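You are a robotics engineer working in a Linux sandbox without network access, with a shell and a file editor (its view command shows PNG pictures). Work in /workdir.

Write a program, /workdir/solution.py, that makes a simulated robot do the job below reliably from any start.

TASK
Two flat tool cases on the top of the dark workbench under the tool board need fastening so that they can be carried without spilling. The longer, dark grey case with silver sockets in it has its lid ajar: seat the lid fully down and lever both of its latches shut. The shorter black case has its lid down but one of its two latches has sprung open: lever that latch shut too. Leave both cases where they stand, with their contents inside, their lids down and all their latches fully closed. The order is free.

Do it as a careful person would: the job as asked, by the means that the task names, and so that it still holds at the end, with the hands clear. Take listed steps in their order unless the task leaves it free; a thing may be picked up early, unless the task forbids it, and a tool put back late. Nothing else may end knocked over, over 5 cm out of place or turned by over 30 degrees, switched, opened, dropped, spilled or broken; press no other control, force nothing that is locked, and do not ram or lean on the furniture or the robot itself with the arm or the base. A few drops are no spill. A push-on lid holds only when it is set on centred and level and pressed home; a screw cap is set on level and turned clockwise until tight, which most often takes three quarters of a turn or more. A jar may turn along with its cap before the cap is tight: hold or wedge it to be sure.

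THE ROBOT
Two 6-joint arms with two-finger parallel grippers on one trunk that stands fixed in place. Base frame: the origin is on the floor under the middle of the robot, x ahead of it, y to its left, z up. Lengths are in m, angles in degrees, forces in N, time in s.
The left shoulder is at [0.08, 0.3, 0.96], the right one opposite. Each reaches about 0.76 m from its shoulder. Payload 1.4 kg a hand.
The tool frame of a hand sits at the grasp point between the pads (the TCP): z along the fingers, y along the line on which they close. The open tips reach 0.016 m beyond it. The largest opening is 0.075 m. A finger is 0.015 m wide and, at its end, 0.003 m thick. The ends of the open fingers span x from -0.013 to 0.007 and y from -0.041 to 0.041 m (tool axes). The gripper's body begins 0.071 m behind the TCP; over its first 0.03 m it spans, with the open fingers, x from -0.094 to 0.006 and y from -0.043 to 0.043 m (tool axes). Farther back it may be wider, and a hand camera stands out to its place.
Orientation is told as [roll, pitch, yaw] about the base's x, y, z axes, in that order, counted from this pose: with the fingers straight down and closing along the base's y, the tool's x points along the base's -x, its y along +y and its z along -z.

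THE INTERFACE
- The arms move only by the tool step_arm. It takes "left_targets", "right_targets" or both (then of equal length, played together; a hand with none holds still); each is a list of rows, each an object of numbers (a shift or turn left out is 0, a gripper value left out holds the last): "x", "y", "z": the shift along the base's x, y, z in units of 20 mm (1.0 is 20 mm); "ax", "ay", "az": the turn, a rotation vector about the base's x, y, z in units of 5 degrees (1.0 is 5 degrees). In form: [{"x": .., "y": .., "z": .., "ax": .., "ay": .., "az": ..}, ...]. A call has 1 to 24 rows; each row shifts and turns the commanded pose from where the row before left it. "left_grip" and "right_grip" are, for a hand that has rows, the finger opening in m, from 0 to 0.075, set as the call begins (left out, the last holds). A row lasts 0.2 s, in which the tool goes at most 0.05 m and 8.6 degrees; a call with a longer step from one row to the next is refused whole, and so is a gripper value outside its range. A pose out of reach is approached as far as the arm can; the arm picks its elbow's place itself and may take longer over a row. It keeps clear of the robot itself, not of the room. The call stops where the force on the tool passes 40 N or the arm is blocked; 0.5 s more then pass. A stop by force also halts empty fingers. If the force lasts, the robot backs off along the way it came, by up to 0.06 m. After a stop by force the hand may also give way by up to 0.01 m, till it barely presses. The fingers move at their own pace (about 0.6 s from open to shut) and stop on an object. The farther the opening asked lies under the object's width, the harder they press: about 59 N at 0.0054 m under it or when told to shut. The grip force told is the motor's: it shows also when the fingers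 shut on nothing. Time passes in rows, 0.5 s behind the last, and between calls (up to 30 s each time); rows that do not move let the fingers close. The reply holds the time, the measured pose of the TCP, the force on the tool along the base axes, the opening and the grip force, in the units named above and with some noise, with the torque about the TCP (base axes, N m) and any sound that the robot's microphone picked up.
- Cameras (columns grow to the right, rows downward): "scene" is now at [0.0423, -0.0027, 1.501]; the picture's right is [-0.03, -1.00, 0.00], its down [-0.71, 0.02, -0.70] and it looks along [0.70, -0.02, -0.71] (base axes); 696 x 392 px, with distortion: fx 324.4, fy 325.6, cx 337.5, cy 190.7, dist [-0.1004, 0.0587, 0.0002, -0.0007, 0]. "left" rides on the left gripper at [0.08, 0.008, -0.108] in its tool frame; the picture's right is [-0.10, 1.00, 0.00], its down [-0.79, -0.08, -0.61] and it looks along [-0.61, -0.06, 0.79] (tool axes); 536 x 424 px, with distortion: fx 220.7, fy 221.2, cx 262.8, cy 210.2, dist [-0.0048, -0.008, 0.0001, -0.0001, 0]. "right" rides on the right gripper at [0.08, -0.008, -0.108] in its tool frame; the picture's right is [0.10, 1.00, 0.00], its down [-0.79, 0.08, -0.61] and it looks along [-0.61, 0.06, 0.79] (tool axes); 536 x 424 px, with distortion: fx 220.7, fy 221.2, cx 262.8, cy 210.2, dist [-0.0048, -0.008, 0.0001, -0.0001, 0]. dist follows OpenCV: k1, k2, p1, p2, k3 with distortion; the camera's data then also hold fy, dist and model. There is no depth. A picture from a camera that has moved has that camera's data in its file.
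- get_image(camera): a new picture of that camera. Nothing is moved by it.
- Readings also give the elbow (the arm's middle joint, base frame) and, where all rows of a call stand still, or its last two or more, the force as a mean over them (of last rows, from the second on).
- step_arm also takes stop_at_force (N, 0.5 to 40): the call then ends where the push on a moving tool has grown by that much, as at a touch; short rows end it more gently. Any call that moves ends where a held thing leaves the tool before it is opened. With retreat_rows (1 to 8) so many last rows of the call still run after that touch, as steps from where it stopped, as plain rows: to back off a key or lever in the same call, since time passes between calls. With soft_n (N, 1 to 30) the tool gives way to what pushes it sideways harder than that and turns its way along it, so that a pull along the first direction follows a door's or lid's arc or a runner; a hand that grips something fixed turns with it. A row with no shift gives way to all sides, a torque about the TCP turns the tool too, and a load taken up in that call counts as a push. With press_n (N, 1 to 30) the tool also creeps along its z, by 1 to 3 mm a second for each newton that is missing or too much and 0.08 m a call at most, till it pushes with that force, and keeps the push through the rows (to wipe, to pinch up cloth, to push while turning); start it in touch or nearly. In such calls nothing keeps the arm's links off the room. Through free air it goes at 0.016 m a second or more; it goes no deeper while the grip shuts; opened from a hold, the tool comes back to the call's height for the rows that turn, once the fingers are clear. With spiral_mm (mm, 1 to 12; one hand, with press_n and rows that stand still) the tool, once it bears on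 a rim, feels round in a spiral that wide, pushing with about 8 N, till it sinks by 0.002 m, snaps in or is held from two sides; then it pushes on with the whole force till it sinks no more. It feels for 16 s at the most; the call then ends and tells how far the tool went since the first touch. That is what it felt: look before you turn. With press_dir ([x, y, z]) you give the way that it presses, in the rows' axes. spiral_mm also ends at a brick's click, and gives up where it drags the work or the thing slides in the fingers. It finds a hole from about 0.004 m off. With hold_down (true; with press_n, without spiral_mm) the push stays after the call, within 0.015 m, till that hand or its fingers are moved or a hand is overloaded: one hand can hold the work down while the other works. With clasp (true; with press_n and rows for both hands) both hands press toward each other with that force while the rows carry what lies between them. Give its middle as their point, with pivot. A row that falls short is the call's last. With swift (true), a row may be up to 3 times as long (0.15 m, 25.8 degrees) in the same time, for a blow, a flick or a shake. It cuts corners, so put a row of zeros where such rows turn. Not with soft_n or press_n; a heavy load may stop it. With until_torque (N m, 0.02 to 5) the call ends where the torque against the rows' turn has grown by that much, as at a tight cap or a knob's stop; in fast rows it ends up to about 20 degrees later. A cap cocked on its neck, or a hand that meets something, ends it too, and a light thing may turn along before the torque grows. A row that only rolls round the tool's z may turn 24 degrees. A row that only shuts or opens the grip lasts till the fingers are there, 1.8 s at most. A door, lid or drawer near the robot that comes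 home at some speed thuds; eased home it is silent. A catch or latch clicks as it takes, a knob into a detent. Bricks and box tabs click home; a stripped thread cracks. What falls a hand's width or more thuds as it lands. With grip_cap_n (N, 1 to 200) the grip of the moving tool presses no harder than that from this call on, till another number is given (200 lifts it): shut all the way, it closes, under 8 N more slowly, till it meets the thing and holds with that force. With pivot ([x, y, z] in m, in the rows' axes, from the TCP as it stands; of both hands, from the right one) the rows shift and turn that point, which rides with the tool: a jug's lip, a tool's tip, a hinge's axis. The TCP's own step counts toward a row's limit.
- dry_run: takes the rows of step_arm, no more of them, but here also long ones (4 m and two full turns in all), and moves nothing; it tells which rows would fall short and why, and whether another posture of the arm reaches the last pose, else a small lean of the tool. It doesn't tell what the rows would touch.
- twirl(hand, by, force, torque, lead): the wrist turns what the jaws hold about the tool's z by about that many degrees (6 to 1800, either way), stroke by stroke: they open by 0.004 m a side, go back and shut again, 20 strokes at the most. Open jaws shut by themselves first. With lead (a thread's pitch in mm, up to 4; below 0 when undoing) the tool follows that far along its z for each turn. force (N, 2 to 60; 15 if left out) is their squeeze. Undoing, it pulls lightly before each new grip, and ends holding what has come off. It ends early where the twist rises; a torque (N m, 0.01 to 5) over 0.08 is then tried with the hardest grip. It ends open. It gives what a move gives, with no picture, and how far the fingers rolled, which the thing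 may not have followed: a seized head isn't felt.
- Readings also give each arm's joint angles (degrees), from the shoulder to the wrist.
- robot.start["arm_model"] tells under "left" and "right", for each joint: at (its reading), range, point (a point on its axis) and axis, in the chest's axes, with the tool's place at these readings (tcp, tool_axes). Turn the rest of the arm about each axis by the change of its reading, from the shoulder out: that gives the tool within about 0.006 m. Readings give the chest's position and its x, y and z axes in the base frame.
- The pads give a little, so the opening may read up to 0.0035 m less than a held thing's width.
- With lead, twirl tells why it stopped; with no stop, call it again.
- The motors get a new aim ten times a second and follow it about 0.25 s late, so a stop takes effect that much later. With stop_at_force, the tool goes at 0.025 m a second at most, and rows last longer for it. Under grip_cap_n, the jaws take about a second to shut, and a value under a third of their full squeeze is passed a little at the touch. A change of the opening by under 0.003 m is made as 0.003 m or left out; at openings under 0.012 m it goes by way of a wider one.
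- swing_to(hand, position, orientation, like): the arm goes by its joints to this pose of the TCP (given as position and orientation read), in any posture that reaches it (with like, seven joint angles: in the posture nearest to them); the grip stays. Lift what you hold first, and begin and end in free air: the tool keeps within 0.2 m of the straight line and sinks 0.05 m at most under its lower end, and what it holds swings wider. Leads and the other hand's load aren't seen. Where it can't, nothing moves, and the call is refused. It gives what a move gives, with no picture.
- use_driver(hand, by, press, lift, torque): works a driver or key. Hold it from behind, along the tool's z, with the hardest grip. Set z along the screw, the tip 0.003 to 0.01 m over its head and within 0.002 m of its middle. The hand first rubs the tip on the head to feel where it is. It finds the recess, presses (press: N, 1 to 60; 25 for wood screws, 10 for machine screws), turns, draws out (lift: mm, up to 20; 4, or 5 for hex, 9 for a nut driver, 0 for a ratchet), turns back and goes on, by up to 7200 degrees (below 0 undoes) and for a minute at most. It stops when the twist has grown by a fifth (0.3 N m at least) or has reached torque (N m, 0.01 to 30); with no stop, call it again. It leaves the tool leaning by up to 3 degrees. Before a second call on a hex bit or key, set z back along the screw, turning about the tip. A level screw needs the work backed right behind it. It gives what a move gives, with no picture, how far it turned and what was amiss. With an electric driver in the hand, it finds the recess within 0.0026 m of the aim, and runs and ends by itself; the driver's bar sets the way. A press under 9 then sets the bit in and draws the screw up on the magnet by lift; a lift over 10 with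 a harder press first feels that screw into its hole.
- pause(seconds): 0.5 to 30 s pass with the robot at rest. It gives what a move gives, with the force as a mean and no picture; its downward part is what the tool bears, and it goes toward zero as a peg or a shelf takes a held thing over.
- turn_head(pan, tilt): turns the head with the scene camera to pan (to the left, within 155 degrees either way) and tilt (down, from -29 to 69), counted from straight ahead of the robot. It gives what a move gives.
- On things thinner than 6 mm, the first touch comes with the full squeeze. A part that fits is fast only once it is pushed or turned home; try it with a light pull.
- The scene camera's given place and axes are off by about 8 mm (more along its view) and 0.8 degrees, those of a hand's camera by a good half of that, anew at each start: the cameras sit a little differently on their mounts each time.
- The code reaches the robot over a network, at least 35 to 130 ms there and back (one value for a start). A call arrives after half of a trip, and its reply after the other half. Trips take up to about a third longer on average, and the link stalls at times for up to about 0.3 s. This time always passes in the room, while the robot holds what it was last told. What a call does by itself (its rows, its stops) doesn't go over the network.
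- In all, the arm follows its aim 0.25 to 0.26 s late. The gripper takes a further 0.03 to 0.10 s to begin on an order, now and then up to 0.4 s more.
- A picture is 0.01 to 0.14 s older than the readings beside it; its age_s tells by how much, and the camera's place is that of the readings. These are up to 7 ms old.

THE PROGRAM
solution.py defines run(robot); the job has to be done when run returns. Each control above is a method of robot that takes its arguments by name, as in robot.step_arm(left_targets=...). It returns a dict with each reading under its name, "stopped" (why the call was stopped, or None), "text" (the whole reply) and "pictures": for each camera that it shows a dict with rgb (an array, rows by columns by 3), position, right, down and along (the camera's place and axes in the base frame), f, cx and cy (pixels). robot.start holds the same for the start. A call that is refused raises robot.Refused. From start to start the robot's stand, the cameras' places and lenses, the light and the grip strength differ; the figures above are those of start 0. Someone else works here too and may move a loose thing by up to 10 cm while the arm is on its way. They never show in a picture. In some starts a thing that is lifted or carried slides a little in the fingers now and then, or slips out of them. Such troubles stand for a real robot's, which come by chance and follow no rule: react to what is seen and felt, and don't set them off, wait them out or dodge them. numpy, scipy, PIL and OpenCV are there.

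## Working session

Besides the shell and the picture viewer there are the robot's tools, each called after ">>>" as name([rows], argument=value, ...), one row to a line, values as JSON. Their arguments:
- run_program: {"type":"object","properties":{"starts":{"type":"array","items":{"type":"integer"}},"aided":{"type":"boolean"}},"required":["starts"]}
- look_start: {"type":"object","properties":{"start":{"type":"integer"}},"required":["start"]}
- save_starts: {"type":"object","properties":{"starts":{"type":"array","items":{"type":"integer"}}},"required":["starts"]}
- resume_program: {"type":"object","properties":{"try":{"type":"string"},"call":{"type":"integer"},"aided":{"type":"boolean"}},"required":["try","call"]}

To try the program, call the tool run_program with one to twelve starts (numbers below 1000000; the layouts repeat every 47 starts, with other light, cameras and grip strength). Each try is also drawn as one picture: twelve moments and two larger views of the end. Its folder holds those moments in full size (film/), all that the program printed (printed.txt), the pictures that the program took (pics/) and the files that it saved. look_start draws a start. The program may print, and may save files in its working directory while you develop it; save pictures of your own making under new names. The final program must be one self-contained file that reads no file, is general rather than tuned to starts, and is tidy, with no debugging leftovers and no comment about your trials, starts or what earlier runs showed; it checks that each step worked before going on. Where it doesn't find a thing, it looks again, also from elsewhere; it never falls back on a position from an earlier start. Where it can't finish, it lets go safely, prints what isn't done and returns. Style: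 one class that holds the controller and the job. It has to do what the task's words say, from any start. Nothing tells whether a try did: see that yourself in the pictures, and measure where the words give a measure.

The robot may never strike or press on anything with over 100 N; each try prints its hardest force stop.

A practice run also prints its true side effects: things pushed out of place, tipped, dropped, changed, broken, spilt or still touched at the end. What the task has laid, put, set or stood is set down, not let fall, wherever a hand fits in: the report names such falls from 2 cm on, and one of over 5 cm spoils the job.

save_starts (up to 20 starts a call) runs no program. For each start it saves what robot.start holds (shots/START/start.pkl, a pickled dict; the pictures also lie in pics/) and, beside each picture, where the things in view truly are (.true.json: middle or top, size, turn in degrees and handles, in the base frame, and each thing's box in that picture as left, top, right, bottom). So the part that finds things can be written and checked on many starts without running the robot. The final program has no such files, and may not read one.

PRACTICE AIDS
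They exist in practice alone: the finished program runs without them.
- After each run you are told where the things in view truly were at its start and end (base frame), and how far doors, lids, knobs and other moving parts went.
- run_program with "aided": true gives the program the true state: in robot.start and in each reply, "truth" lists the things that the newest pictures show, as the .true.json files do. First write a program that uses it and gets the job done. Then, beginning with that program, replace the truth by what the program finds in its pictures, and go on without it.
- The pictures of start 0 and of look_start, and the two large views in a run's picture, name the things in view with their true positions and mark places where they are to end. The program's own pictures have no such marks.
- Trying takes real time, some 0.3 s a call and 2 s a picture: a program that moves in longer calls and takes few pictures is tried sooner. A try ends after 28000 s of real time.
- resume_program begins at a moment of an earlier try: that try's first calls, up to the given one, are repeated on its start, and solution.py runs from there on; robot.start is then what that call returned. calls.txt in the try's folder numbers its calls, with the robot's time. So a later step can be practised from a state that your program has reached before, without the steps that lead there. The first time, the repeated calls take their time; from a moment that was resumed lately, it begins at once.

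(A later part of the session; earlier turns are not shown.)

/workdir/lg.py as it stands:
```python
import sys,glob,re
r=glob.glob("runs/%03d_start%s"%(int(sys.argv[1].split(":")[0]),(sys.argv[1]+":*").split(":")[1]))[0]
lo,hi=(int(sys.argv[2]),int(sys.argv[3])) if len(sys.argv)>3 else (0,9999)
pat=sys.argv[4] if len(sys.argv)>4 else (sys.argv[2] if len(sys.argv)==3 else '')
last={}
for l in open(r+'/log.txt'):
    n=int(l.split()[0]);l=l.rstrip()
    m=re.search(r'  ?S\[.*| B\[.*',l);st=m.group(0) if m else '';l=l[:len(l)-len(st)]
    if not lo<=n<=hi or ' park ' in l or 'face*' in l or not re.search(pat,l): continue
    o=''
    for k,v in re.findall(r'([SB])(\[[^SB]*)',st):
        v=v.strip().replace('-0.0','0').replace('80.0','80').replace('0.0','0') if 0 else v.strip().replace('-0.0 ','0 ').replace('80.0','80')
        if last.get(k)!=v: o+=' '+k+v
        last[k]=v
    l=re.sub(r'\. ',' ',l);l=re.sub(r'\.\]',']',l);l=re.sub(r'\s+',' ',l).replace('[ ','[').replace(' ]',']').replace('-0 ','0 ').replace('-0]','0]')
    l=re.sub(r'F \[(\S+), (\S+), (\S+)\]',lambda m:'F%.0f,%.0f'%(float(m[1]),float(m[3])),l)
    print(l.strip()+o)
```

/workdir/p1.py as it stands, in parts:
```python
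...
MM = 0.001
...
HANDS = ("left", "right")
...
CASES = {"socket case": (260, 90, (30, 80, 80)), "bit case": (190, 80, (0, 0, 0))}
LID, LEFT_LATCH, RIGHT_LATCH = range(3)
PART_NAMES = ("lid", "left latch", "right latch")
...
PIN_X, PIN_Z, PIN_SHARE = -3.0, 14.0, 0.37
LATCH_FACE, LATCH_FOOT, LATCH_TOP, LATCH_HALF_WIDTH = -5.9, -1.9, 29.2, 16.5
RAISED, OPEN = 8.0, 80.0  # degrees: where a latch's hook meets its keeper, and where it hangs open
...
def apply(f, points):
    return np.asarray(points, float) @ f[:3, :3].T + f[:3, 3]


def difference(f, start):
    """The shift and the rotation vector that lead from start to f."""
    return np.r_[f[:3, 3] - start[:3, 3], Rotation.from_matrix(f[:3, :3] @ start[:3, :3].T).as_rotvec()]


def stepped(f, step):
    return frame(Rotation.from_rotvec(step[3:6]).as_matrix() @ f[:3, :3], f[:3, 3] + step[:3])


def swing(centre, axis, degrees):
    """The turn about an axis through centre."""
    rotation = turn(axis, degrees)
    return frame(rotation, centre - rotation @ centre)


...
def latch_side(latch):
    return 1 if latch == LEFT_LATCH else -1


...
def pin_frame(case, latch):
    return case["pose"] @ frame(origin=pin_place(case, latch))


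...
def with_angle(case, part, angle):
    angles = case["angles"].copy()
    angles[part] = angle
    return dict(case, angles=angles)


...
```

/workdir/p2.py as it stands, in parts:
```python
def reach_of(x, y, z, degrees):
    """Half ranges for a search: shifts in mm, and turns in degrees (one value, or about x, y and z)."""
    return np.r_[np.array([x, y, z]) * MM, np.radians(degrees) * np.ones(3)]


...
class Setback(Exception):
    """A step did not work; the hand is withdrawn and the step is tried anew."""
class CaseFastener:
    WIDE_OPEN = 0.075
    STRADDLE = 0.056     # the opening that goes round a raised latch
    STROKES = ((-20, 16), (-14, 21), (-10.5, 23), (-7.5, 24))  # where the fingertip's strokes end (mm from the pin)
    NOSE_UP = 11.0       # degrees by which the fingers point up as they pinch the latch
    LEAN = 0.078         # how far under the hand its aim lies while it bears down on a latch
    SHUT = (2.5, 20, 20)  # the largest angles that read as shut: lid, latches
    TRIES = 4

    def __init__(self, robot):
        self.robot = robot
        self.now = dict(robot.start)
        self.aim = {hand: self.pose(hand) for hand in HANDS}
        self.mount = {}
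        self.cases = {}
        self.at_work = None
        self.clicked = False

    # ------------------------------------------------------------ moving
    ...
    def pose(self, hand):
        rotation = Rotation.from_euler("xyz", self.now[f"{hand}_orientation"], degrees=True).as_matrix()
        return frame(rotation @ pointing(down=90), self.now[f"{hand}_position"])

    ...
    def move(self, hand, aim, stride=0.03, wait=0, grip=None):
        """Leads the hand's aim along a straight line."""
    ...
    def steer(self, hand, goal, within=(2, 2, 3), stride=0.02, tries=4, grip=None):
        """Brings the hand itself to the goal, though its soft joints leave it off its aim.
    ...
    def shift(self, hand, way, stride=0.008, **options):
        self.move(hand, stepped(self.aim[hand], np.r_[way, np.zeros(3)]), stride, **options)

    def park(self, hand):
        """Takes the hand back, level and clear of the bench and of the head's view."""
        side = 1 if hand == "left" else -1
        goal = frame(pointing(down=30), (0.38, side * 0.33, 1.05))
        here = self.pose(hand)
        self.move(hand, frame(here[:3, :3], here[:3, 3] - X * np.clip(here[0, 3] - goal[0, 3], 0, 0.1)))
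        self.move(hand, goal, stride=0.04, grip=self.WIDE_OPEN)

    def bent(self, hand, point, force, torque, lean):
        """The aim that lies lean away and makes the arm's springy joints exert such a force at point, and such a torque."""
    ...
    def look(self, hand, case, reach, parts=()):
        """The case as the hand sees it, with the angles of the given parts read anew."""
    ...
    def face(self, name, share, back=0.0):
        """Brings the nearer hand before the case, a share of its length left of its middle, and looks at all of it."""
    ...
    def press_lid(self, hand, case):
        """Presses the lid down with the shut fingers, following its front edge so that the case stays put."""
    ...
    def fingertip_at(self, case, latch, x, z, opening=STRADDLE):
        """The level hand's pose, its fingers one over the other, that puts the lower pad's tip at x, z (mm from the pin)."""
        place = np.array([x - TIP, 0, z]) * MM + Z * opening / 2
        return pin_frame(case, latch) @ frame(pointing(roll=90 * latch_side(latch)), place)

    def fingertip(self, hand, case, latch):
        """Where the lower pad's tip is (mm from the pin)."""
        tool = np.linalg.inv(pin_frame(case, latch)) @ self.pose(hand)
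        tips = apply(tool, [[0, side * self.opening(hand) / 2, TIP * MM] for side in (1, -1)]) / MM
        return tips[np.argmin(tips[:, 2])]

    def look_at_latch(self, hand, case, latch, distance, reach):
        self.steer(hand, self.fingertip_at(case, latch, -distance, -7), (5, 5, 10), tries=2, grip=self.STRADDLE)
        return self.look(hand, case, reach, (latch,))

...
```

```bash
cd /workdir && ls runs | tail -12 && python lg.py 29:0 | head -150
```

```text
026_start0
026_start1
026_start2
026_start3
027_start3
028_start0
029_start0
029_start1
029_start2
030_start1
031_start1
032_start0
5 SCENE socket case match 0.55 0.36 [587.5 65.7 1072] 0.3
6 SCENE bit case match 0.58 0.54 [570.7 -179.8 1082.8] -1.5
7 SCENE socket case match 0.58 0.58 [587.2 65.6 1072.1] 0.3
9 LOOK face match 0.72 moved [-1.5 -21.2 19.8 -3.6 -2.6 -0.3] angles [29.6 80.6 80] S[29.7 80 80]0 0 t0 B[0 80 0.0]0 0 t2
10 press_lid l [499.5 97.9 1202.1] e [1 -3 -8] [0 1 0] F-1,-3 T-0.08 w0.0
11 press_lid* l [602.7 103.6 1227.4] e [-4 -1 4] [0 0 0] F-10,-5 T-0.06 w0.0
12 press_lid* l [607.7 101.2 1216.4] e [-4 -1 3] [0 0 0] F-3,-1 T0.07 w0.0
13 press_lid l [610.7 100.4 1184.8] e [-3 1 9] [0 -1 0] F-0,2 T0.08 w0.0
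14 press_lid l [604.9 99.2 1158.5] e [1 1 7] [0 -1 0] F2,1 T-0.07 w0.0 S[7.9 80 80]6 2 t0
15 press_lid l [601.1 99.2 1145.2] e [1 2 19] [-1 -2 0] F2,4 T0.13 w0.0 heard: thud S[0 80 80]6 2 t0
16 press_lid l [599.3 100 1144.1] e [-3 5 63] [-3 -9 1] F-3,8 T0.19 w0.0 S[0 80 80]7 3 t0
17 press_lid l [599.6 100.9 1167.3] e [2 1 -9] [1 0 0] F-1,-3 T-0.08 w0.0 S[0 80 80]8 3 t0
20 SCENE socket case match 0.57 0.51 [587.8 65.7 1075.7] -1.2
22 LOOK face match 0.73 moved [1.7 -18.8 22.6 -2.4 -2.5 -0.3] angles [0.2 80.7 79.7]
23 shut_latch l [-110.2 2.2 -4.2] e [-1 3 6] [-1 -1 1] F2,2 T0.07 w48.0
24 shut_latch* l [-57.6 -1.6 -11.4] e [-3 1 4] [0 0 0] F-6,-0 T-0.08 w48.0
25 LOOK shut_latch match 0.72 moved [-4.3 4.8 -6.8 -0.1 0.9 -0.7] angles [0.2 80.5 79.7] tips [-54 -7.2 -5.8] [-59.8 -7.9 41.9]
26 LOOK shut_latch match 0.72 moved [-0.3 0.1 -0.1 0 0 -0.2] angles [0.2 80.6 79.7] tips [-53.9 -7.5 -5.7] [-59.7 -8.2 41.9]
27 raise_latch* l [-40.1 -0.4 -9.1] e [-3 0 4] [0 -1 0] F-5,0 T-0.04 w48.0
28 raise_latch* l [-22.8 -0.5 -9] e [-4 0 5] [0 -1 0] F-6,1 T0.00 w48.0
29 raise_latch* l [-19.2 0.8 -3.9] e [0 0 -8] [1 1 0] F1,-3 T-0.10 w48.0
30 raise_latch* l [-20.5 0.6 0.1] e [1 0 -14] [1 2 0] F2,-3 T0.00 w48.0 S[0 73.0 80]8 3 t0
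31 raise_latch* l [-21.3 -1 2.9] e [2 -2 -18] [1 3 0] F-2,-4 T-0.02 w48.0 S[0 66.0 80]8 3 t0
32 raise_latch* l [-21.4 0.1 8] e [3 -1 -17] [1 3 0] F0,-4 T0.05 w48.0 S[0 54.9 80]8 3 t0
33 push_latch l [-21.6 0.1 15.4] e [1 -1 -1] [0 1 0] F-1,1 T0.14 w48.0 S[0 40.9 80]8 3 t0
34 push_latch* l [-12.6 0.4 15.5] e [-4 0 -1] [0 1 0] F-7,-0 T-0.01 w48.0 S[0 30.5 80]11 4 t0
35 push_latch* l [-9.8 0.5 17.8] e [-6 1 1] [0 0 0] F-5,0 T0.00 w48.0 S[0 20.8 80]11 4 t0
36 push_latch* l [-6.4 0 19.8] e [-5 2 3] [0 0 0] F-4,0 T0.00 w48.0 S[0 11.6 80]11 4 t0
37 push_latch* l [-11 -0.7 13] e [2 0 -3] [0 1 0] F3,-2 T0.05 w48.0 S[0 11.5 80]11 4 t0
38 push_latch* l [-15.6 0.1 11.9] e [2 0 -4] [0 1 0] F4,-0 T0.08 w48.0
39 push_latch* l [-18.7 -0.1 0.7] e [1 1 2] [0 0 0] F3,0 T0.02 w48.0
40 push_latch* l [-19.7 -0.3 -1.5] e [-1 1 5] [0 -1 0] F-0,1 T-0.02 w48.0
41 LOOK push_latch match 0.63 moved [0.4 -1.6 0.1 0 -0.9 0.1] angles [0.2 11.7 79.7] tips [-19.9 1.4 -1.2] [-24.8 1.7 46.6]
42 land* l [-11.5 -0.7 -9.2] e [-4 0 3] [0 0 0] F-5,0 T-0.02 w48.0
43 land* l [-8.7 -1.1 -6.9] e [-4 -1 3] [0 0 0] F-4,0 T-0.03 w48.0
44 land l [-7.8 -1.2 -9.5] e [-3 -1 7] [0 0 0] F-1,2 T0.05 w48.0
45 land l [-7 -1.5 -9.6] e [-3 -1 14] [-1 -2 0] F-0,3 T0.10 w48.0
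46 straddle* l [-2.7 -0.6 -8.6] e [-8 -1 15] [-1 -2 0] F-7,2 T-0.03 w48.0
47 straddle* l [1.4 -0.4 -7.1] e [-8 -1 17] [-1 -2 0] F-9,2 T0.11 w47.7
48 LOOK straddle match 0.67 moved [0.5 3.3 -2.3 0.2 0.3 0.1] angles [0.2 11.7 79.7] tips [1.3 -3.8 -5.3] [-5.7 -3.2 41.9]
49 lever l [4.6 -3.8 -4.1] e [-4 -1 6] [0 -1 0] F-4,-1 T0.10 w48.0
50 lever l [4.7 -3.6 -2.5] e [-2 -1 0] [0 0 0] F-4,0 T0.00 w32.6 S[0 9.2 80]12 4 t0
51 lever l [4.7 -4.5 -6.3] e [-1 -2 69] [-6 -12 -1] F-1,6 T0.01 w32.6 S[0 8.6 80]12 4 t0
52 lever l [3.8 -5.2 -6.3] e [1 -3 69] [-6 -12 -1] F2,5 T-0.36 w32.6 S[0 7.1 80]11 4 t0
53 lever l [3.5 -5 -6.1] e [3 -5 69] [-7 -13 -1] F2,4 T-0.57 w32.6 S[0 6.4 80]11 4 t0
54 lever l [2.6 -4.8 -6.2] e [4 -6 68] [-7 -13 -1] F2,4 T-0.65 w32.3 S[0 6.0 80]10 4 t0
55 lever l [1.9 -4.6 -6.2] e [4 -6 68] [-7 -13 -1] F2,4 T-0.83 w32.6 S[0 5.3 80]10 4 t0
56 lever l [2.1 -4.6 -5.4] e [5 -7 69] [-7 -13 -1] F0,3 T-0.84 w32.6 S[0 5.1 80]10 4 t1
57 lever l [2.6 -4.8 -2.7] e [7 -8 72] [-7 -13 -1] F0,3 T-0.86 w32.6 S[0 5.1 80]11 5 t3
58 lever l [2.7 -4.8 -2.9] e [8 -9 71] [-7 -13 -1] F0,2 T-0.81 w32.6 S[0 3.6 80]11 5 t2
59 lever l [2.8 -5 -2.7] e [9 -10 71] [-7 -14 -1] F1,4 T-0.81 w32.6 S[0.0 2.0 80]11 5 t3
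60 lever l [2.9 -5.1 -0.9] e [11 -11 73] [-7 -14 0] F2,3 T-0.86 w32.6 S[0.0 1.9 80]11 4 t4
61 lever l [2.6 -4.7 -0.3] e [13 -12 73] [-7 -14 0] F2,2 T-0.91 w32.6 S[0 1.9 80]11 4 t4
62 let_go l [3 -4.8 4.3] e [0 0 4] [0 -1 0] F1,0 T-0.12 w32.6 S[0.0 1.9 80]11 4 t4
63 let_go l [1.4 -4.9 -2.6] e [0 0 2] [0 0 0] F-0,1 T0.04 w42.6 heard: click S[0 0.0 80]13 4 t0
64 let_go l [-35.5 -2.2 -6.7] e [3 0 -3] [1 1 0] F5,1 T0.05 w42.6
65 LOOK shut_latch match 0.61 moved [1.7 -3 4.9 -0.4 0.6 -0.5] angles [0.2 2.8 79.7] tips [-38.3 0.6 -11.2] [-29.1 0 30.4]
68 SCENE socket case match 0.55 0.51 [590.3 66.7 1075.7] -2.2
70 LOOK face match 0.69 moved [4.3 -12.9 10.6 1.9 -1 -1.6] angles [0 2.6 79.8]
71 shut_latch r [-110.2 -2.5 -4.2] e [-1 -3 6] [1 0 -1] F0,3 T0.07 w48.0
72 shut_latch* r [-58.4 -0.2 -12.1] e [-4 -3 3] [0 0 0] F-7,-0 T-0.02 w48.0
73 LOOK shut_latch match 0.65 moved [-3.3 -5.8 -1.2 0.1 0.5 0.8] angles [0 2.6 80] tips [-56.7 6.7 -11.6] [-62.2 7.4 36.1]
74 LOOK shut_latch match 0.66 moved [-0.6 -0.3 0.7 0 -0.1 -0.1] angles [0 2.6 79.8] tips [-56 7 -12.1] [-61.4 7.7 35.6]
75 raise_latch* r [-39.6 -0.3 -10.2] e [-4 -3 2] [0 0 0] F-4,0 T-0.04 w48.0
76 raise_latch* r [-21.8 1.1 -8.1] e [-4 -2 5] [0 -1 0] F-4,-0 T-0.05 w48.0
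77 raise_latch* r [-19.7 2.7 -9] e [0 2 -13] [-1 1 0] F-0,-3 T-0.01 w48.0
78 raise_latch* r [-20 2.1 -1.2] e [2 4 -19] [-2 2 0] F-1,-4 T0.04 w48.0 S[0 0.0 76.4]13 4 t0
79 raise_latch* r [-21.7 0.8 9.9] e [2 4 -16] [-2 2 0] F2,-2 T-0.02 w48.0 S[0 0.0 53.3]13 4 t0
80 push_latch r [-22.2 0.2 12.7] e [1 3 -4] [-1 1 0] F5,-0 T0.11 w48.0 S[0 0.0 47.7]13 4 t0
81 push_latch* r [-12.4 -1.8 18.9] e [-4 1 2] [0 0 0] F-6,0 T0.04 w48.0 S[0 0.0 26.8]13 7 t0
82 push_latch* r [-8.2 -1.3 20.1] e [-4 -1 4] [0 0 0] F-5,-0 T0.00 w48.0 S[0 0.0 19.5]14 8 t0
83 push_latch* r [-6.8 -0.5 20.9] e [-4 -2 4] [0 0 0] F-6,1 T-0.02 w48.0 S[0 0.0 15.4]14 8 t0
84 push_latch* r [-11.4 2.2 18.2] e [2 -1 2] [0 0 0] F4,2 T0.04 w48.0
85 push_latch* r [-15 2.8 10.2] e [4 2 -6] [0 1 0] F5,-0 T0.01 w48.0
86 push_latch* r [-19.8 -1 -4.7] e [2 1 -5] [0 1 0] F4,-1 T0.10 w48.0
87 LOOK push_latch match 0.61 moved [-0.1 1.7 0.5 -0.2 -0.2 0.5] angles [0 2.6 19.8] tips [-20.6 -2.5 -5.3] [-25.4 -2.5 42.4]
88 let_go r [-20.1 -3 -6] e [1 0 -1] [0 0 0] F1,2 T0.04 w48.0
89 let_go r [-56.7 -0.5 -10.3] e [4 1 -6] [0 1 0] F3,-1 T0.04 w48.0
92 SCENE socket case match 0.56 0.50 [592.7 65.6 1076.1] -1.4
94 LOOK face match 0.74 moved [2.3 -21.5 17 -3.2 -2.1 0.3] angles [-0.1 -0.2 21.2]
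97 SCENE bit case match 0.57 0.58 [571.3 -180.3 1082.3] -1.1
99 LOOK face match 0.62 moved [10.9 -18.8 1.9 1.2 -2.9 0.5] angles [0.3 74.6 1]
102 SCENE bit case match 0.57 0.55 [570.9 -180.8 1081.1] -0.1
104 LOOK face match 0.69 moved [10.6 -16.4 0.5 2.2 -2 0.6] angles [0.5 80.7 -0.6]
105 shut_latch r [-109.2 1.5 -6.4] e [1 1 4] [0 0 0] F2,1 T0.05 w48.0
106 shut_latch* r [-58.4 -0.8 -12.2] e [-3 1 1] [0 0 0] F-4,-1 T-0.09 w48.0
107 LOOK shut_latch match 0.67 moved [-3 -3.8 2.1 -0.1 -1 -0.4] angles [0.5 79.7 -0.6] tips [-56 2.5 -13.3] [-60.2 2.3 34.5]
108 LOOK shut_latch match 0.67 moved [-0.4 -0.1 0.5 0 -0.3 -0.1] angles [0.5 79.5 -0.6] tips [-55.7 2.5 -13.6] [-59.7 2.4 34.3]
109 raise_latch* r [-39.2 -0.1 -10.5] e [-2 0 0] [0 0 0] F-4,0 T0.01 w48.0
110 raise_latch* r [-22.3 -0.5 -8.3] e [-2 0 3] [0 0 0] F-4,1 T-0.05 w48.0
111 raise_latch* r [-20 0.3 -3.6] e [1 1 -9] [0 1 0] F-0,-4 T-0.04 w48.0 B[0 79.7 0.0]0 0 t2
112 raise_latch* r [-20.6 0 -0.9] e [3 1 -16] [-1 2 0] F1,-4 T-0.07 w48.0 B[0 73.7 0.0]-1 0 t2
113 raise_latch* r [-21.4 -0.3 4.9] e [4 1 -17] [-1 3 0] F1,-3 T0.01 w48.0 B[0 60.4 0.0]-1 0 t2
114 push_latch r [-21.3 -0.7 8.5] e [4 0 -8] [-1 2 0] F-0,0 T0.12 w48.0 B[0 51.8 0.0]-1 0 t2
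115 push_latch* r [-14.1 4.6 7.7] e [-2 5 -8] [-1 2 1] F-5,-0 T0.10 w48.0 B[0 50.8 0.0]6 -5 t2
116 push_latch* r [-9.2 2.1 7.8] e [-1 6 -7] [-1 1 1] F-5,0 T0.05 w48.0 B[0 47.7 0.0]10 -5 t2
117 push_latch* r [-13.3 -0.6 9.8] e [4 5 -6] [-1 1 1] F5,-1 T0.09 w48.0
118 push_latch* r [-16.6 -1.7 12.1] e [4 3 -4] [-1 1 1] F5,0 T0.08 w48.0
119 push_latch* r [-20 -3.5 4.4] e [1 -1 6] [0 0 0] F-1,3 T0.08 w48.0
120 push_latch* r [-18.6 -0.3 -7.2] e [1 0 2] [0 0 0] F-1,1 T0.05 w48.0
121 LOOK push_latch FAILED
122 let_go r [-18.5 -0.3 -7.2] e [0 0 0] [0 0 0] F-2,-1 T-0.04 w48.0
123 let_go r [-53.6 1.8 -8.4] e [5 2 -4] [0 1 0] F6,-1 T0.08 w48.0
126 SCENE bit case match 0.57 0.56 [578.2 -176.3 1079.1] -7.7
128 LOOK face match 0.66 moved [6.3 -16.4 4.1 1.7 -1.5 1.3] angles [0.3 50.6 2.2]
```

```bash
cd /workdir && python lg.py 31:1 | head -170
```

```text
5 SCENE socket case match 0.58 0.43 [639.2 96.9 1067.7] -1.0
6 SCENE bit case match 0.59 0.54 [620.6 -149.6 1074.1] -2.6
7 SCENE socket case match 0.56 0.54 [641.9 97 1066] -0.6
9 LOOK face match 0.69 moved [6.6 6 -11.6 -0.7 2.1 1.6] angles [29.6 80 80] S[29.7 80 80]0 0 t0 B[0 80 0.0]0 0 t2
10 press_lid l [568.4 150.9 1183.2] p-10 e [-3 0 0] [-1 0 0] F-7,-6 T-0.07 w0.0
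11 press_lid* l [680.8 153.7 1179.2] p-10 e [-4 0 1] [-1 0 0] F-10,-4 T-0.04 w0.0
12 press_lid l [682.7 151.7 1156.4] p-8 e [-1 -1 13] [-1 -2 0] F4,4 T0.06 w0.0 S[29.5 80 80]0 0 t0
13 press_lid l [665.4 153.5 1115.2] p-7 e [3 1 15] [-1 -3 0] F-0,2 T0.12 w0.0 heard: thud S[0 80 80]3 1 t0
14 press_lid l [662.3 153.6 1114.2] p-4 e [1 1 44] [-2 -6 0] F2,4 T0.14 w0.0
15 press_lid l [660.1 153.9 1129.3] p-11 e [2 1 -11] [1 1 0] F-1,-4 T-0.12 w0.0
18 SCENE socket case match 0.54 0.50 [637.3 96.4 1070.7] -1.3
21 LOOK face match 0.64 moved [12.5 10.4 -16.6 -0.3 1.6 0.8] angles [0.1 80 80]
24 SCENE socket case match 0.54 0.51 [638.7 96.6 1069.8] -1.5
26 LOOK face match 0.69 moved [11.4 6.4 -17.4 -0.7 2.6 2.2] angles [0.2 80 80]
27 shut_latch l [-109.6 -1.8 -6] p-2 e [0 -1 3] [-1 -1 0] F2,4 T0.12 w55.8
28 look_at_latch* l [-59.3 1.1 -9.9] p-3 e [-4 0 0] [-1 -1 0] F-6,-1 T-0.07 w55.8
29 LOOK look_at_latch match 0.69 moved [3.7 1.7 4.3 0.2 0 -0.5] angles [0.2 80 80] tip [-63.6 -1 -14.7]
30 raise_latch* l [-38.6 -1.2 -7.3] p-3 e [-5 -2 1] [-1 0 0] F-7,-1 T-0.08 w74.7
31 raise_latch* l [-18.7 0.7 -11] p-3 e [-3 -1 -3] [0 0 0] F-8,-1 T-0.07 w74.7
32 raise_latch* l [-18.4 0.2 -9.1] p-3 e [-2 -1 -3] [0 0 0] F-2,-1 T-0.04 w74.7
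33 raise_latch* l [-18.8 -0.3 -8.4] p-3 e [-1 -2 -4] [0 0 0] F-1,-2 T-0.10 w74.7
34 raise_latch* l [-18.9 -0.4 -8.6] p-3 e [0 -2 -4] [0 0 0] F1,-0 T-0.09 w74.7
35 raise_latch l [-19.1 -0.4 12.6] p-3 e [0 -2 -7] [0 1 0] F2,-0 T0.06 w25.4 S[0 44.3 80]3 1 t0
36 raise_latch l [-18.9 -0.3 15.2] p-4 e [0 -2 -8] [0 1 0] F-0,-2 T0.08 w18.3 S[0 37.8 80]4 1 t0
37 raise_latch* l [-16.1 0.2 -0.5] p-2 e [-3 -2 -6] [0 0 0] F-3,-1 T-0.01 w75.0
38 raise_latch* l [-14.7 -0.1 3.2] p-2 e [-3 -2 0] [0 0 0] F-2,0 T0.04 w75.0
39 raise_latch* l [-13.7 0 1] p-2 e [-3 -1 2] [0 -1 0] F-3,0 T-0.02 w75.0
40 raise_latch l [-14.1 0.2 20] p-2 e [-3 -1 1] [0 -1 0] F-2,-0 T0.01 w35.0 S[0 24.5 80]4 2 t0
41 raise_latch* l [-10.5 0.2 -4.8] p-3 e [-3 -1 -2] [0 0 0] F-4,-2 T-0.06 w75.0
42 raise_latch l [-10.2 0.2 22.6] p-3 e [-3 -1 -3] [0 0 0] F-3,-1 T0.02 w18.9 S[0 17.2 80]5 2 t0
43 raise_latch* l [-8.1 -0.4 1.5] p-3 e [-3 -2 -2] [0 0 0] F-5,0 T-0.01 w74.7 S[0 17.0 80]5 2 t0
44 raise_latch l [-8 -0.3 23.3] p-3 e [-3 -1 -2] [0 0 0] F-3,-0 T0.02 w29.5 S[0 12.2 80]6 2 t0
45 look_at_latch* l [-16.8 0.9 -15.1] p-4 e [2 -1 -10] [0 1 0] F5,0 T0.10 w56.4
46 look_at_latch* l [-20.6 0.2 -4.9] p-2 e [2 -1 -7] [0 1 0] F5,-0 T0.00 w56.4
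47 LOOK look_at_latch match 0.59 moved [2.7 -3.3 2.9 -0.6 -0.8 -0.3] angles [0.2 10.8 80] tip [-23.6 3.3 -6.5]
48 land* l [-14.1 -0.1 5.5] p-1 e [-4 -1 0] [0 0 0] F-7,-1 T-0.05 w56.4
49 land* l [-9 -1.6 0] p-2 e [-4 -2 0] [0 0 0] F-4,-0 T0.04 w56.4
50 land* l [-8.2 -0.3 -1] p-2 e [-4 -2 0] [0 0 0] F-7,-1 T-0.06 w56.4
51 land* l [-5 -1.3 -9.4] p1 e [-2 -3 19] [-1 -3 0] F-1,4 T0.07 w56.1
52 straddle* l [1.6 -1.9 -8.1] p1 e [-4 -3 20] [-1 -3 0] F-9,2 T0.03 w56.1
53 straddle* l [3 -2 -7.3] p1 e [-5 -4 21] [-1 -3 0] F-6,2 T-0.02 w56.1
54 LOOK straddle match 0.61 moved [1.2 1.9 0.1 0.1 0.3 -0.4] angles [0.2 10.8 80] tip [1.2 -4 -7.6]
55 pinch l [3.2 -4.4 -5.7] p9 e [-3 -4 22] [-1 -4 0] F0,4 T0.09 w56.1
56 pinch l [2.5 -4.1 -3] p8 e [-1 -4 14] [-1 -3 0] F2,3 T0.05 w32.5 S[0 12.3 80]6 2 t0
57 lever l [1.3 -6.2 -2.5] p8 e [0 -4 75] [-4 -14 -1] F2,1 T-0.33 w32.2 stopped in row 9 (left hand): the arm was blocked; the commanded pose is now the measured one S[0 13.5 80]6 2 t0
58 let_go l [1.3 -6.2 -2.5] p8 e [0 0 0] [0 0 0] F-0,-1 T-0.13 w32.2 S[0 13.6 80]6 2 t0
59 let_go l [1.9 -6.1 -5.2] p8 e [0 0 3] [0 0 0] F1,-0 T-0.13 w43.1
60 let_go* l [-18.9 -5.6 -15.3] p7 e [4 0 -6] [1 1 0] F6,-1 T0.03 w43.1
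63 SCENE socket case match 0.53 0.53 [639.7 97.6 1070.5] -1.7
65 LOOK face match 0.70 moved [10.2 3.3 -13.9 -0.6 1.3 0.6] angles [0.1 8.7 80]
66 shut_latch r [-111.2 -2.8 -2.1] p-1 e [-1 -3 7] [1 -1 -1] F0,2 T0.09 w56.1
67 look_at_latch* r [-58 2.7 -8.4] p-1 e [-4 0 6] [1 -1 -1] F-6,-0 T-0.05 w56.1
68 LOOK look_at_latch match 0.77 moved [6.4 -2.9 5 0 0.4 0.6] angles [0.1 8.7 80] tip [-65.2 6.2 -14]
69 raise_latch* r [-37.9 -0.7 -8.8] p-2 e [-5 -1 5] [1 -1 0] F-3,0 T0.00 w75.0
70 raise_latch* r [-20.2 2 -8.4] p-2 e [-5 1 4] [0 -1 0] F-8,-2 T-0.09 w75.0
71 raise_latch r [-19.6 2.7 12.4] p-3 e [-4 2 1] [0 0 0] F-4,-1 T-0.05 w26.4 S[0 13.6 44.9]6 2 t0
72 raise_latch r [-19.2 2.6 15.3] p-3 e [-4 2 0] [0 0 0] F-4,-1 T-0.01 w19.2 S[0 13.6 37.8]6 2 t0
73 raise_latch* r [-14.6 -0.1 -0.5] p-2 e [-4 2 3] [0 0 0] F-5,-0 T-0.06 w74.7
74 raise_latch r [-14.3 -0.2 19.9] p-2 e [-4 2 2] [0 0 0] F-4,0 T-0.06 w32.2 S[0 13.6 26.7]6 3 t0
75 raise_latch* r [-10.4 -0.4 1.7] p-1 e [-4 1 4] [1 -1 -1] F-4,-1 T-0.03 w74.7
76 raise_latch r [-10.1 -0.4 21.2] p-2 e [-4 1 3] [0 0 -1] F-4,-0 T-0.02 w32.2 S[0 13.6 19.3]7 4 t0
77 raise_latch* r [-7.2 0.5 1.9] p-2 e [-3 2 4] [0 0 0] F-6,-1 T-0.05 w74.7 S[0 13.6 19.1]7 5 t0
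78 raise_latch r [-7.3 -0.1 22.3] p-2 e [-3 1 2] [0 0 0] F-4,0 T0.06 w30.1 S[0 13.6 14.1]7 6 t0
79 look_at_latch* r [-17.2 -0.5 -21.6] p-3 e [2 1 -12] [-1 1 0] F10,0 T0.13 w56.1 S[0 13.6 14.0]7 6 t0
80 look_at_latch* r [-21.5 -0.5 -5.5] p-1 e [1 0 -8] [0 0 0] F7,0 T0.10 w56.1
81 LOOK look_at_latch match 0.61 moved [0.1 0.7 2.5 0.2 0.3 0.2] angles [0.1 8.7 13.6] tip [-22 -1.2 -7.8]
82 land* r [-14 1.4 11.8] p-1 e [-5 1 5] [0 -1 0] F-7,-2 T-0.08 w56.1
83 land* r [-8.4 0 -0.4] p-2 e [-4 1 3] [0 -1 -1] F-4,-1 T-0.01 w56.1
84 land* r [-7.2 -1.1 -20.8] p-2 e [-4 0 8] [0 -1 0] F1,2 T0.05 w56.1
85 nudge* r [-10.8 -0.8 -33.9] p-3 e [1 1 -5] [0 0 0] F4,-0 T0.01 w56.1 S[0 13.6 14.7]7 6 t0
86 nudge* r [-14.4 -0.3 -40.4] p-3 e [1 2 -11] [-1 1 0] F5,0 T0.01 w56.1
87 nudge* r [-15.2 0.8 3.8] p-2 e [2 2 -15] [-1 1 0] F5,-1 T0.01 w56.1
88 nudge* r [-9.4 -1.9 23.7] p-1 e [-6 0 4] [1 -1 -1] F-6,-2 T-0.05 w56.1
89 nudge* r [-4.3 -1 25.7] p-1 e [-6 -1 6] [1 -1 -1] F-8,-1 T-0.02 w56.1 S[0 13.6 8.2]7 8 t0
90 nudge* r [-2.4 -0.6 25.4] p-1 e [-6 -2 6] [1 -1 -1] F-12,-2 T-0.08 w56.1 S[0 13.6 8.2]8 10 t0
91 look_at_latch* r [-14.1 -0.9 -27.4] p-4 e [2 -2 -14] [-1 1 -1] F7,0 T0.08 w56.1
92 look_at_latch* r [-21.8 0.4 -2.6] p-2 e [0 -2 -6] [0 1 0] F5,-1 T-0.02 w56.1
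93 LOOK look_at_latch match 0.60 moved [0.8 -1 0.5 0.2 0.1 1.5] angles [0.1 8.7 5.8] tip [-25.2 2.1 -2.9]
94 land* r [-13.6 1.2 10.3] p-1 e [-6 -1 5] [1 -1 -1] F-11,-3 T-0.08 w56.1
95 land* r [-9.6 1.5 2.1] p-2 e [-6 0 6] [1 -1 0] F-5,-3 T-0.07 w56.1
96 land* r [-9 1 -1.3] p-2 e [-7 1 5] [0 -1 0] F-7,-1 T-0.03 w56.1
97 land* r [-6.2 0.7 -11.9] p-1 e [-5 0 17] [1 -2 0] F0,3 T0.04 w56.1
98 straddle* r [-0.9 3.2 -10.8] p-1 e [-9 3 18] [1 -2 0] F-8,1 T0.05 w56.1
99 straddle* r [3.1 4.5 -9.7] p-1 e [-8 4 18] [1 -2 0] F-8,-0 T0.01 w56.1
100 LOOK straddle match 0.61 moved [3.9 -2.1 -1.4 -0.3 0 -0.1] angles [0.1 8.7 5.8] tip [-0.6 6.6 -8.9]
101 straddle* r [2.9 6.8 -8.2] p-1 e [-9 4 19] [1 -2 0] F-6,0 T0.07 w56.1
102 LOOK straddle match 0.60 moved [0.2 -0.3 0.1 0 0 0.1] angles [0.1 8.7 5.8] tip [2.7 7.1 -8.3]
103 pinch r [4.8 8.2 -4.5] p8 e [-7 5 23] [2 -2 0] F-5,3 T0.15 w56.1
104 pinch r [4.6 7.8 -2.7] p8 e [-5 5 13] [1 -2 0] F0,2 T-0.03 w32.5 S[0 13.6 9.2]8 10 t0
105 lever r [2.5 8.5 -2.2] p7 e [-4 3 76] [8 -11 2] F0,0 T0.03 w31.6 stopped in row 9 (right hand): the arm was blocked; the commanded pose is now the measured one S[0 13.6 13.0]8 11 t0
106 let_go r [2.5 8.5 -2.2] p7 e [0 0 0] [0 0 0] F-1,0 T-0.02 w31.6
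107 let_go r [3 8.6 -3.7] p8 e [0 0 4] [0 0 0] F0,-1 T-0.06 w42.5 S[0 13.6 13.0]8 12 t0
108 let_go* r [-17.5 7.9 -17.8] p6 e [4 0 -9] [-1 1 0] F6,-1 T0.06 w42.5
111 SCENE socket case match 0.52 0.53 [645.4 95.8 1070.9] 0.6
113 LOOK face match 0.75 moved [12.9 8.2 -15.7 -0.5 -1.3 1.7] angles [-0.1 6.6 8.2]
116 SCENE bit case match 0.58 0.59 [620.5 -149.6 1074.1] -2.6
118 LOOK face match 0.66 moved [20.2 1.8 -21.9 0.2 0 3.9] angles [0.1 80 6.2]
121 SCENE bit case match 0.57 0.56 [622.8 -151.1 1071.9] -1.5
123 LOOK face match 0.73 moved [20.3 2.5 -17.8 0.2 0.5 3.5] angles [0.4 80 -2.2]
124 shut_latch r [-111.5 0.2 -5.3] p1 e [-2 0 3] [-1 -1 0] F-2,-0 T-0.01 w55.5
125 look_at_latch* r [-58.3 -2.4 -9] p0 e [-5 -2 1] [-1 -1 0] F-7,0 T-0.07 w55.5
126 LOOK look_at_latch match 0.68 moved [4.6 0.8 1.8 0.5 0.2 -0.5] angles [0.4 80 -2.2] tip [-63.6 -3.6 -11.7]
127 raise_latch* r [-36.9 0.7 -8.5] p0 e [-4 -1 0] [-1 -1 0] F-6,-0 T-0.02 w74.7
128 raise_latch* r [-18.7 1.7 -5.8] p0 e [-3 1 2] [-1 -1 0] F-5,1 T-0.04 w74.7
129 raise_latch* r [-18.3 1.3 -6.5] p0 e [-2 1 3] [0 -1 0] F-2,0 T-0.04 w74.7
130 raise_latch* r [-18.8 1 -8.3] p0 e [0 2 3] [0 -1 0] F5,2 T0.12 w74.7
131 raise_latch* r [-20.1 0.1 -11.9] p0 e [0 2 -1] [0 0 0] F4,0 T0.10 w74.7
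132 raise_latch r [-20.1 -0.4 13.5] p-1 e [-1 1 -4] [-1 0 0] F0,0 T0.08 w18.6 B[0 46.8 0.0]-1 0 t2
133 raise_latch r [-20 -0.6 15.7] p-1 e [0 1 -4] [-1 0 0] F1,1 T0.08 w13.6 B[0 44.0 0.0]-1 -1 t2
134 raise_latch* r [-16.4 1 -1.4] p1 e [-3 2 -2] [0 0 0] F-4,1 T0.12 w75.0
135 raise_latch* r [-15 -0.6 0] p1 e [-4 1 0] [0 -1 0] F-5,-2 T0.01 w75.0
136 raise_latch* r [-13.6 -0.1 -3.7] p0 e [-3 1 -1] [0 -1 0] F-6,0 T-0.02 w75.0
137 raise_latch r [-12.7 -0.4 17.5] p-1 e [-2 1 -5] [-1 0 0] F-3,-0 T0.04 w25.4 B[0 27.6 0.0]0 -1 t2
138 raise_latch r [-12.6 -0.4 20.9] p-1 e [-2 1 -5] [-1 0 0] F-2,0 T0.06 w18.3 B[0 24.5 0.0]0 -1 t2
139 raise_latch* r [-11.2 -0.4 -0.9] p0 e [-3 0 -5] [-1 0 0] F-4,0 T0.05 w74.7
140 raise_latch r [-11.1 -0.2 23] p0 e [-3 1 -5] [-1 0 1] F-4,0 T0.03 w27.0 B[0 21.0 0.0]1 -1 t2
141 raise_latch* r [-7.3 0.7 3.1] p1 e [-3 1 -2] [-1 -1 1] F-4,-0 T0.00 w75.0
142 raise_latch r [-7.7 0.4 23.2] p0 e [-3 1 -3] [-1 0 0] F-4,0 T0.01 w33.2 B[0 17.2 0.0]4 -1 t2
143 look_at_latch* r [-18.1 -2.8 -15.3] p-1 e [1 -1 -11] [-1 1 0] F4,-0 T0.07 w56.1
144 LOOK look_at_latch match 0.65 moved [3.9 1.3 2.9 -0.4 -1.4 -1.2] angles [0.4 12.7 -2.2] tip [-23.6 -4.6 -17]
145 land* r [-9.7 -0.3 7.7] p2 e [-1 -2 -2] [0 0 0] F-8,1 T0.11 w56.1
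146 land* r [-8.8 -0.1 2.6] p2 e [-2 -2 0] [0 -1 0] F-2,1 T0.03 w56.1
147 land* r [-8.6 0.1 0.4] p2 e [-2 -2 0] [0 -1 0] F-3,0 T0.03 w56.1
148 land* r [-7.1 -0.3 -24.4] p2 e [0 -2 5] [0 -1 0] F-3,2 T0.10 w56.1
149 nudge* r [-14.2 0.4 -30.1] p2 e [2 -2 -1] [0 -1 0] F5,-1 T0.11 w56.1 B[0 27.6 0.0]4 -1 t2
150 nudge* r [-16.8 0.1 -5] p0 e [2 -1 -14] [-1 0 0] F-4,-4 T-0.13 w56.1 B[0 27.7 0.0]4 -1 t2
151 nudge* r [-17.8 -0.4 5.6] p1 e [1 -1 -14] [-1 1 0] F-1,-0 T0.10 w56.1
152 nudge* r [-6.9 4.4 17.1] p2 e [-5 3 -2] [-1 0 1] F-5,-1 T-0.08 w56.1 B[0 25.4 0.0]11 -5 t2
153 nudge* r [-2.7 4 18.9] p2 e [-5 6 0] [-1 -1 1] F-9,-1 T-0.08 w56.1 B[0 16.7 0.0]12 -6 t2
154 nudge* r [-2.1 2.5 19.2] p2 e [-6 7 0] [-1 -1 1] F-4,-1 T-0.02 w56.1 B[0 15.4 0.0]13 -6 t3
155 look_at_latch* r [-14.6 -7.2 -13.5] p1 e [2 0 -6] [-1 0 0] F3,0 T0.13 w56.1
156 look_at_latch* r [-18.6 -2.2 -11.3] p1 e [4 0 -9] [-1 0 0] F4,-1 T-0.03 w56.1
157 LOOK look_at_latch match 0.67 moved [1.2 6.5 0.5 -0.2 0.4 -5.8] angles [0.4 8.8 -2.2] tip [-26 -11.3 -11.6]
158 land* r [-13.3 -2.8 9.4] p2 e [-2 -3 1] [0 -1 0] F-5,-0 T-0.09 w56.1
159 land* r [-9.3 -0.1 0.7] p1 e [-2 -3 1] [0 -1 0] F-8,-1 T-0.01 w56.1
160 land* r [-8.4 0.5 0.7] p1 e [-2 -2 2] [0 -1 0] F-4,-1 T-0.03 w56.1
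161 land* r [-7 2.1 -7.8] p3 e [-1 -1 21] [1 -3 0] F-1,3 T0.08 w56.1
162 straddle* r [0.6 3.5 -6.5] p4 e [-4 -1 22] [1 -4 0] F-8,2 T0.12 w55.8
163 straddle* r [3 4.7 -5.7] p4 e [-4 0 23] [2 -4 0] F-8,1 T0.03 w56.1
164 LOOK straddle match 0.57 moved [3.6 -3.2 1.3 -0.5 -0.3 0.1] angles [0.4 8.8 -2.2] tip [-0.6 7.5 -6.2]
165 straddle* r [1.7 8.7 -5.5] p4 e [-6 1 23] [2 -4 0] F-8,2 T0.06 w55.8
166 straddle* r [2.7 9.2 -5.3] p4 e [-6 2 23] [2 -4 0] F-6,2 T0.05 w55.8
167 LOOK straddle match 0.55 moved [-0.5 -0.3 -0.1 0 0.1 0.1] angles [0.4 8.8 -2.2] tip [3.3 9.5 -5.2]
168 let_go r [3.4 9.5 -2.5] p5 e [0 0 3] [0 -1 0] F0,0 T-0.04 w56.1
169 let_go* r [-17.7 9.2 -10.9] p4 e [4 -1 -6] [0 0 0] F4,-1 T-0.04 w56.1
172 SCENE bit case match 0.55 0.54 [624.7 -142.1 1073.5] -9.2
174 LOOK face match 0.70 moved [21.6 2.2 -18.7 -0.9 -0.6 2.2] angles [-0.1 6.9 9.8]
```

View /workdir/start0/pics/000_scene.png

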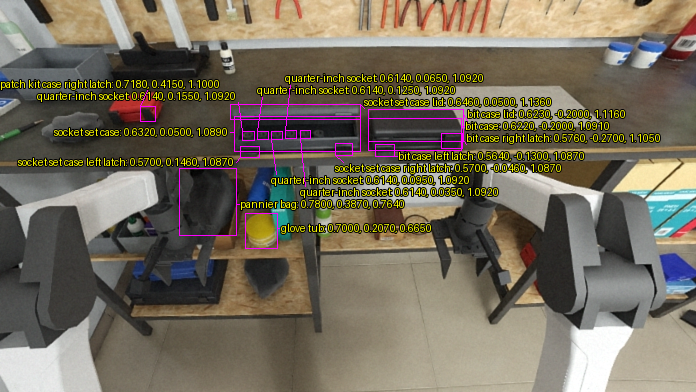

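```bash
cd /workdir && cp p2.py p2_v31.py && python - <<'E'
s=open('p2.py').read()
a=s.index('    def look_at_latch(')
new='''    def set_height(self, hand, case, latch, z, narrowest):
        """Brings the lower fingertip to a height by the jaws, which move more finely than the arm."""
        for _ in range(2):
            short = (z - self.fingertip(hand, case, latch)[2]) * MM
            opening = float(np.clip(self.opening(hand) - 2 * short, narrowest, self.WIDE_OPEN))
            if abs(opening - self.opening(hand)) > 0.003:
                self.move(hand, self.aim[hand], wait=1, grip=opening)

    def look_at_latch(self, hand, case, latch, distance, reach):
        self.steer(hand, self.fingertip_at(case, latch, -distance, -7), (5, 5, 10), tries=2, grip=self.STRADDLE)
        return self.look(hand, case, reach, (latch,))

    def raise_latch(self, hand, case, latch):
        """Swings the latch up in strokes of the lower finger, which the closing jaws lift; a push would slide the case."""
        angle = np.radians(case["angles"][latch])
        strokes = [(x, z) for x, z in self.STROKES if x * np.cos(angle) + z * np.sin(angle) > LATCH_FACE]
        for number, (x, z) in enumerate(strokes):
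            if number == 0:
                self.steer(hand, self.fingertip_at(case, latch, x - 18, z - 24, self.WIDE_OPEN), (3, 3, 3), grip=self.WIDE_OPEN)
            self.steer(hand, self.fingertip_at(case, latch, x, z - 24, self.WIDE_OPEN), (1, 3, 6), 0.008, grip=self.WIDE_OPEN)
            self.set_height(hand, case, latch, z, 0.014)
        return with_angle(case, latch, RAISED)

    def come_before(self, hand, case, latch):
        """Brings the lower fingertip before the gap under the raised latch, and looks from there."""
        if self.fingertip(hand, case, latch)[0] < -15:
            self.steer(hand, self.fingertip_at(case, latch, -12, -2), (2, 3, 6), 0.008, grip=self.STRADDLE)
        self.steer(hand, self.fingertip_at(case, latch, -12, self.GAP), (np.inf, 3, 4), 0.008, tries=3, grip=self.STRADDLE)
        return self.look(hand, case, reach_of(8, 8, 6, (2, 2, 5)), (latch,))

    def slide_in(self, hand, case, latch, height):
        """Advances the lower finger at this height to the case's wall; tells whether it got past the bench's edge."""
        for _ in range(9):
            self.set_height(hand, case, latch, height, 0.046)
            x, y, z = self.fingertip(hand, case, latch)
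            if x > 0:
                return True
            if self.aim[hand][0, 3] - self.pose(hand)[0, 3] > 0.012:
                break
            step = np.clip([2 - x, -0.5 * y, 0.5 * (height - z)], -4, 4)
            self.shift(hand, case["pose"][:3, :3] @ step * MM)
        self.shift(hand, -0.01 * case["pose"][:3, 0])
        return False

    def straddle(self, hand, case, latch):
        """Puts the lower finger into the gap between bench and latch, and so the upper one over the latch."""
        height = self.GAP
        for _ in range(4):
            passed = self.slide_in(hand, case, latch, height)
            case = self.look(hand, case, reach_of(6, 5, 5, 2))
            x, y, z = self.fingertip(hand, case, latch)
            if -0.5 < x < 6 and -15 < z < -3 and abs(y) < 12:
                return case
            if not passed:
                height += 2.5
            elif x < -3:
                height -= 2
        raise Setback("the fingers did not get round the latch")

    def pinch(self, hand, case, latch):
        """Tilts the fingers up about as far as the latch leans, and shuts them on it without lifting the case."""
        pin, here = pin_frame(case, latch), self.pose(hand)
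        tip = self.fingertip(hand, case, latch)
        tilt = np.clip(case["angles"][latch] + 4, 11, 18) - np.degrees(np.arcsin(here[:3, 2] @ pin[:3, 2]))
        way = difference(swing(apply(pin, tip * MM), pin[:3, 1], -tilt) @ here, here)
        way[2] += here[2, 3] - self.aim[hand][2, 3] - self.opening(hand) / 2 + (2 - tip[2]) * MM
        self.move(hand, stepped(self.aim[hand], way), stride=0.006)
        self.move(hand, self.aim[hand], wait=6, grip=0.0)
        if not 0.027 < self.opening(hand) < 0.038:
            raise Setback("the fingers did not take the latch")

    def lever(self, hand, case, latch, lean):
        """Turns the pinched latch about its pin till it clicks, bearing down so that the case does not tip."""
        pin, axis = pin_frame(case, latch)[:3, 3], case["pose"][:3, 1]
        pin_in_hand = apply(np.linalg.inv(self.pose(hand)), pin)
        for aim in [self.bent(hand, pin, -3.0 * Z, 1.5 * axis, part) for part in np.linspace(0.03, lean, 6)]:
            if not self.clicked:
                self.move(hand, aim, stride=0.01)
        for _ in range(14):
            drift = apply(self.pose(hand), pin_in_hand) - pin
            if self.clicked or drift[2] > 0.008:
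                break
            aim = stepped(swing(pin, axis, 2) @ self.aim[hand], np.r_[-0.8 * drift[:2], np.zeros(4)])
            self.move(hand, aim, stride=0.005, wait=1)
        self.move(hand, stepped(self.pose(hand), np.r_[0, 0, -0.01 - max(drift[2], 0), 0, 0, 0]), stride=0.015)

    def let_go(self, hand):
        """Opens the hand and draws it straight back."""
        self.move(hand, self.aim[hand], wait=2, grip=self.STRADDLE)
        self.shift(hand, -0.03 * self.pose(hand)[:3, 2] * [1, 1, 0])

    def shut_latch(self, name, latch):
        hand, case = self.face(name, latch_side(latch) * PIN_SHARE)
        self.move(hand, self.fingertip_at(case, latch, -110, -9), stride=0.04, grip=self.STRADDLE)
        case = self.look_at_latch(hand, case, latch, 55, reach_of(10, 12, 12, 3))
        self.clicked = False
        for lean in self.LEANS:
            for _ in range(3):
                if case["angles"][latch] > self.LOW:
                    case = self.raise_latch(hand, case, latch)
                case = self.come_before(hand, case, latch)
                if case["angles"][latch] <= self.LOW:
                    break
            else:
                raise Setback("the latch does not come up")
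            if not self.clicked:
                case = self.straddle(hand, case, latch)
                self.pinch(hand, case, latch)
                self.lever(hand, case, latch, lean)
            self.let_go(hand)
            case = self.look_at_latch(hand, with_angle(case, latch, 0 if self.clicked else RAISED), latch, 30, reach_of(8, 8, 8, 3))
            if self.clicked:
                self.cases[name]["angles"][latch] = 0
                self.loose[name].discard(latch)
                return
        raise Setback("the latch does not click home")

    # ------------------------------------------------------------ the job

    def attempt(self, name, step, *arguments):
        """Does one step and withdraws the hand; tells whether the step went through."""
        try:
            step(name, *arguments)
            return True
        except (Setback, self.robot.Refused) as setback:
            print(f"{name}: {setback}")
            if self.at_work:
                self.move(self.at_work, self.pose(self.at_work), stride=0.015)
                self.let_go(self.at_work)
            return False
        finally:
            if self.at_work:
                self.park(self.at_work)
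                self.at_work = None

    def inspect(self, name):
        """Looks the case over, and presses its lid down if that stands open."""
        hand, case = self.face(name, 0.0)
        if case["angles"][LID] > self.SHUT[LID]:
            self.press_lid(hand, case)
            self.park(hand)
            hand, case = self.face(name, 0.0)
        self.loose.setdefault(name, set()).discard(LID)
        self.loose[name] |= {part for part in range(3) if case["angles"][part] > self.SHUT[part]}

    def fasten(self, name):
        """Works on what is loose on the case; tells whether a last look then shows all of it shut."""
        for _ in range(self.TRIES):
            if not self.attempt(name, self.inspect) or LID in self.loose[name]:
                continue
            if not self.loose[name]:
                return True
            for latch in sorted(self.loose[name]):
                self.attempt(name, self.shut_latch, latch)
        return self.attempt(name, self.inspect) and not self.loose[name]

    def run(self):
        for hand in HANDS:
            self.park(hand)
        for name in CASES:
            self.attempt(name, self.locate)
        for name in CASES:
            if not self.fasten(name):
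                parts = ", ".join(PART_NAMES[part] for part in sorted(self.loose.get(name, ())))
                print(f"Not done: the {name} is not seen to be fastened" + (f" ({parts})." if parts else "."))


def run(robot):
    CaseFastener(robot).run()
'''
s=s[:a]+new
s=s.replace('''    STRADDLE = 0.056     # the opening that goes round a raised latch''','''    STRADDLE = 0.06      # the opening that goes round a raised latch''')
s=s.replace('''    NOSE_UP = 11.0       # degrees by which the fingers point up as they pinch the latch
    LEAN = 0.078         # how far under the hand its aim lies while it bears down on a latch
''','''    GAP = -8.5           # the height (mm from the pin) at which the lower pad passes between bench and latch
    LOW = 19.0           # degrees: a latch that leans out more is raised before it is pinched
    LEANS = (0.105, 0.12)  # how far under the hand its aim lies while it bears down on a latch, try by try
''')
s=s.replace("    TRIES = 4\n","    TRIES = 2\n")
s=s.replace("        self.at_work = None\n        self.clicked = False\n","        self.loose = {}\n        self.at_work = None\n        self.clicked = False\n",1)
open('p2.py','w').write(s)
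E
cat p1.py p2.py dev.py > solution.py && python -c "import ast;ast.parse(open('solution.py').read())"
```

```text
(no output)
```

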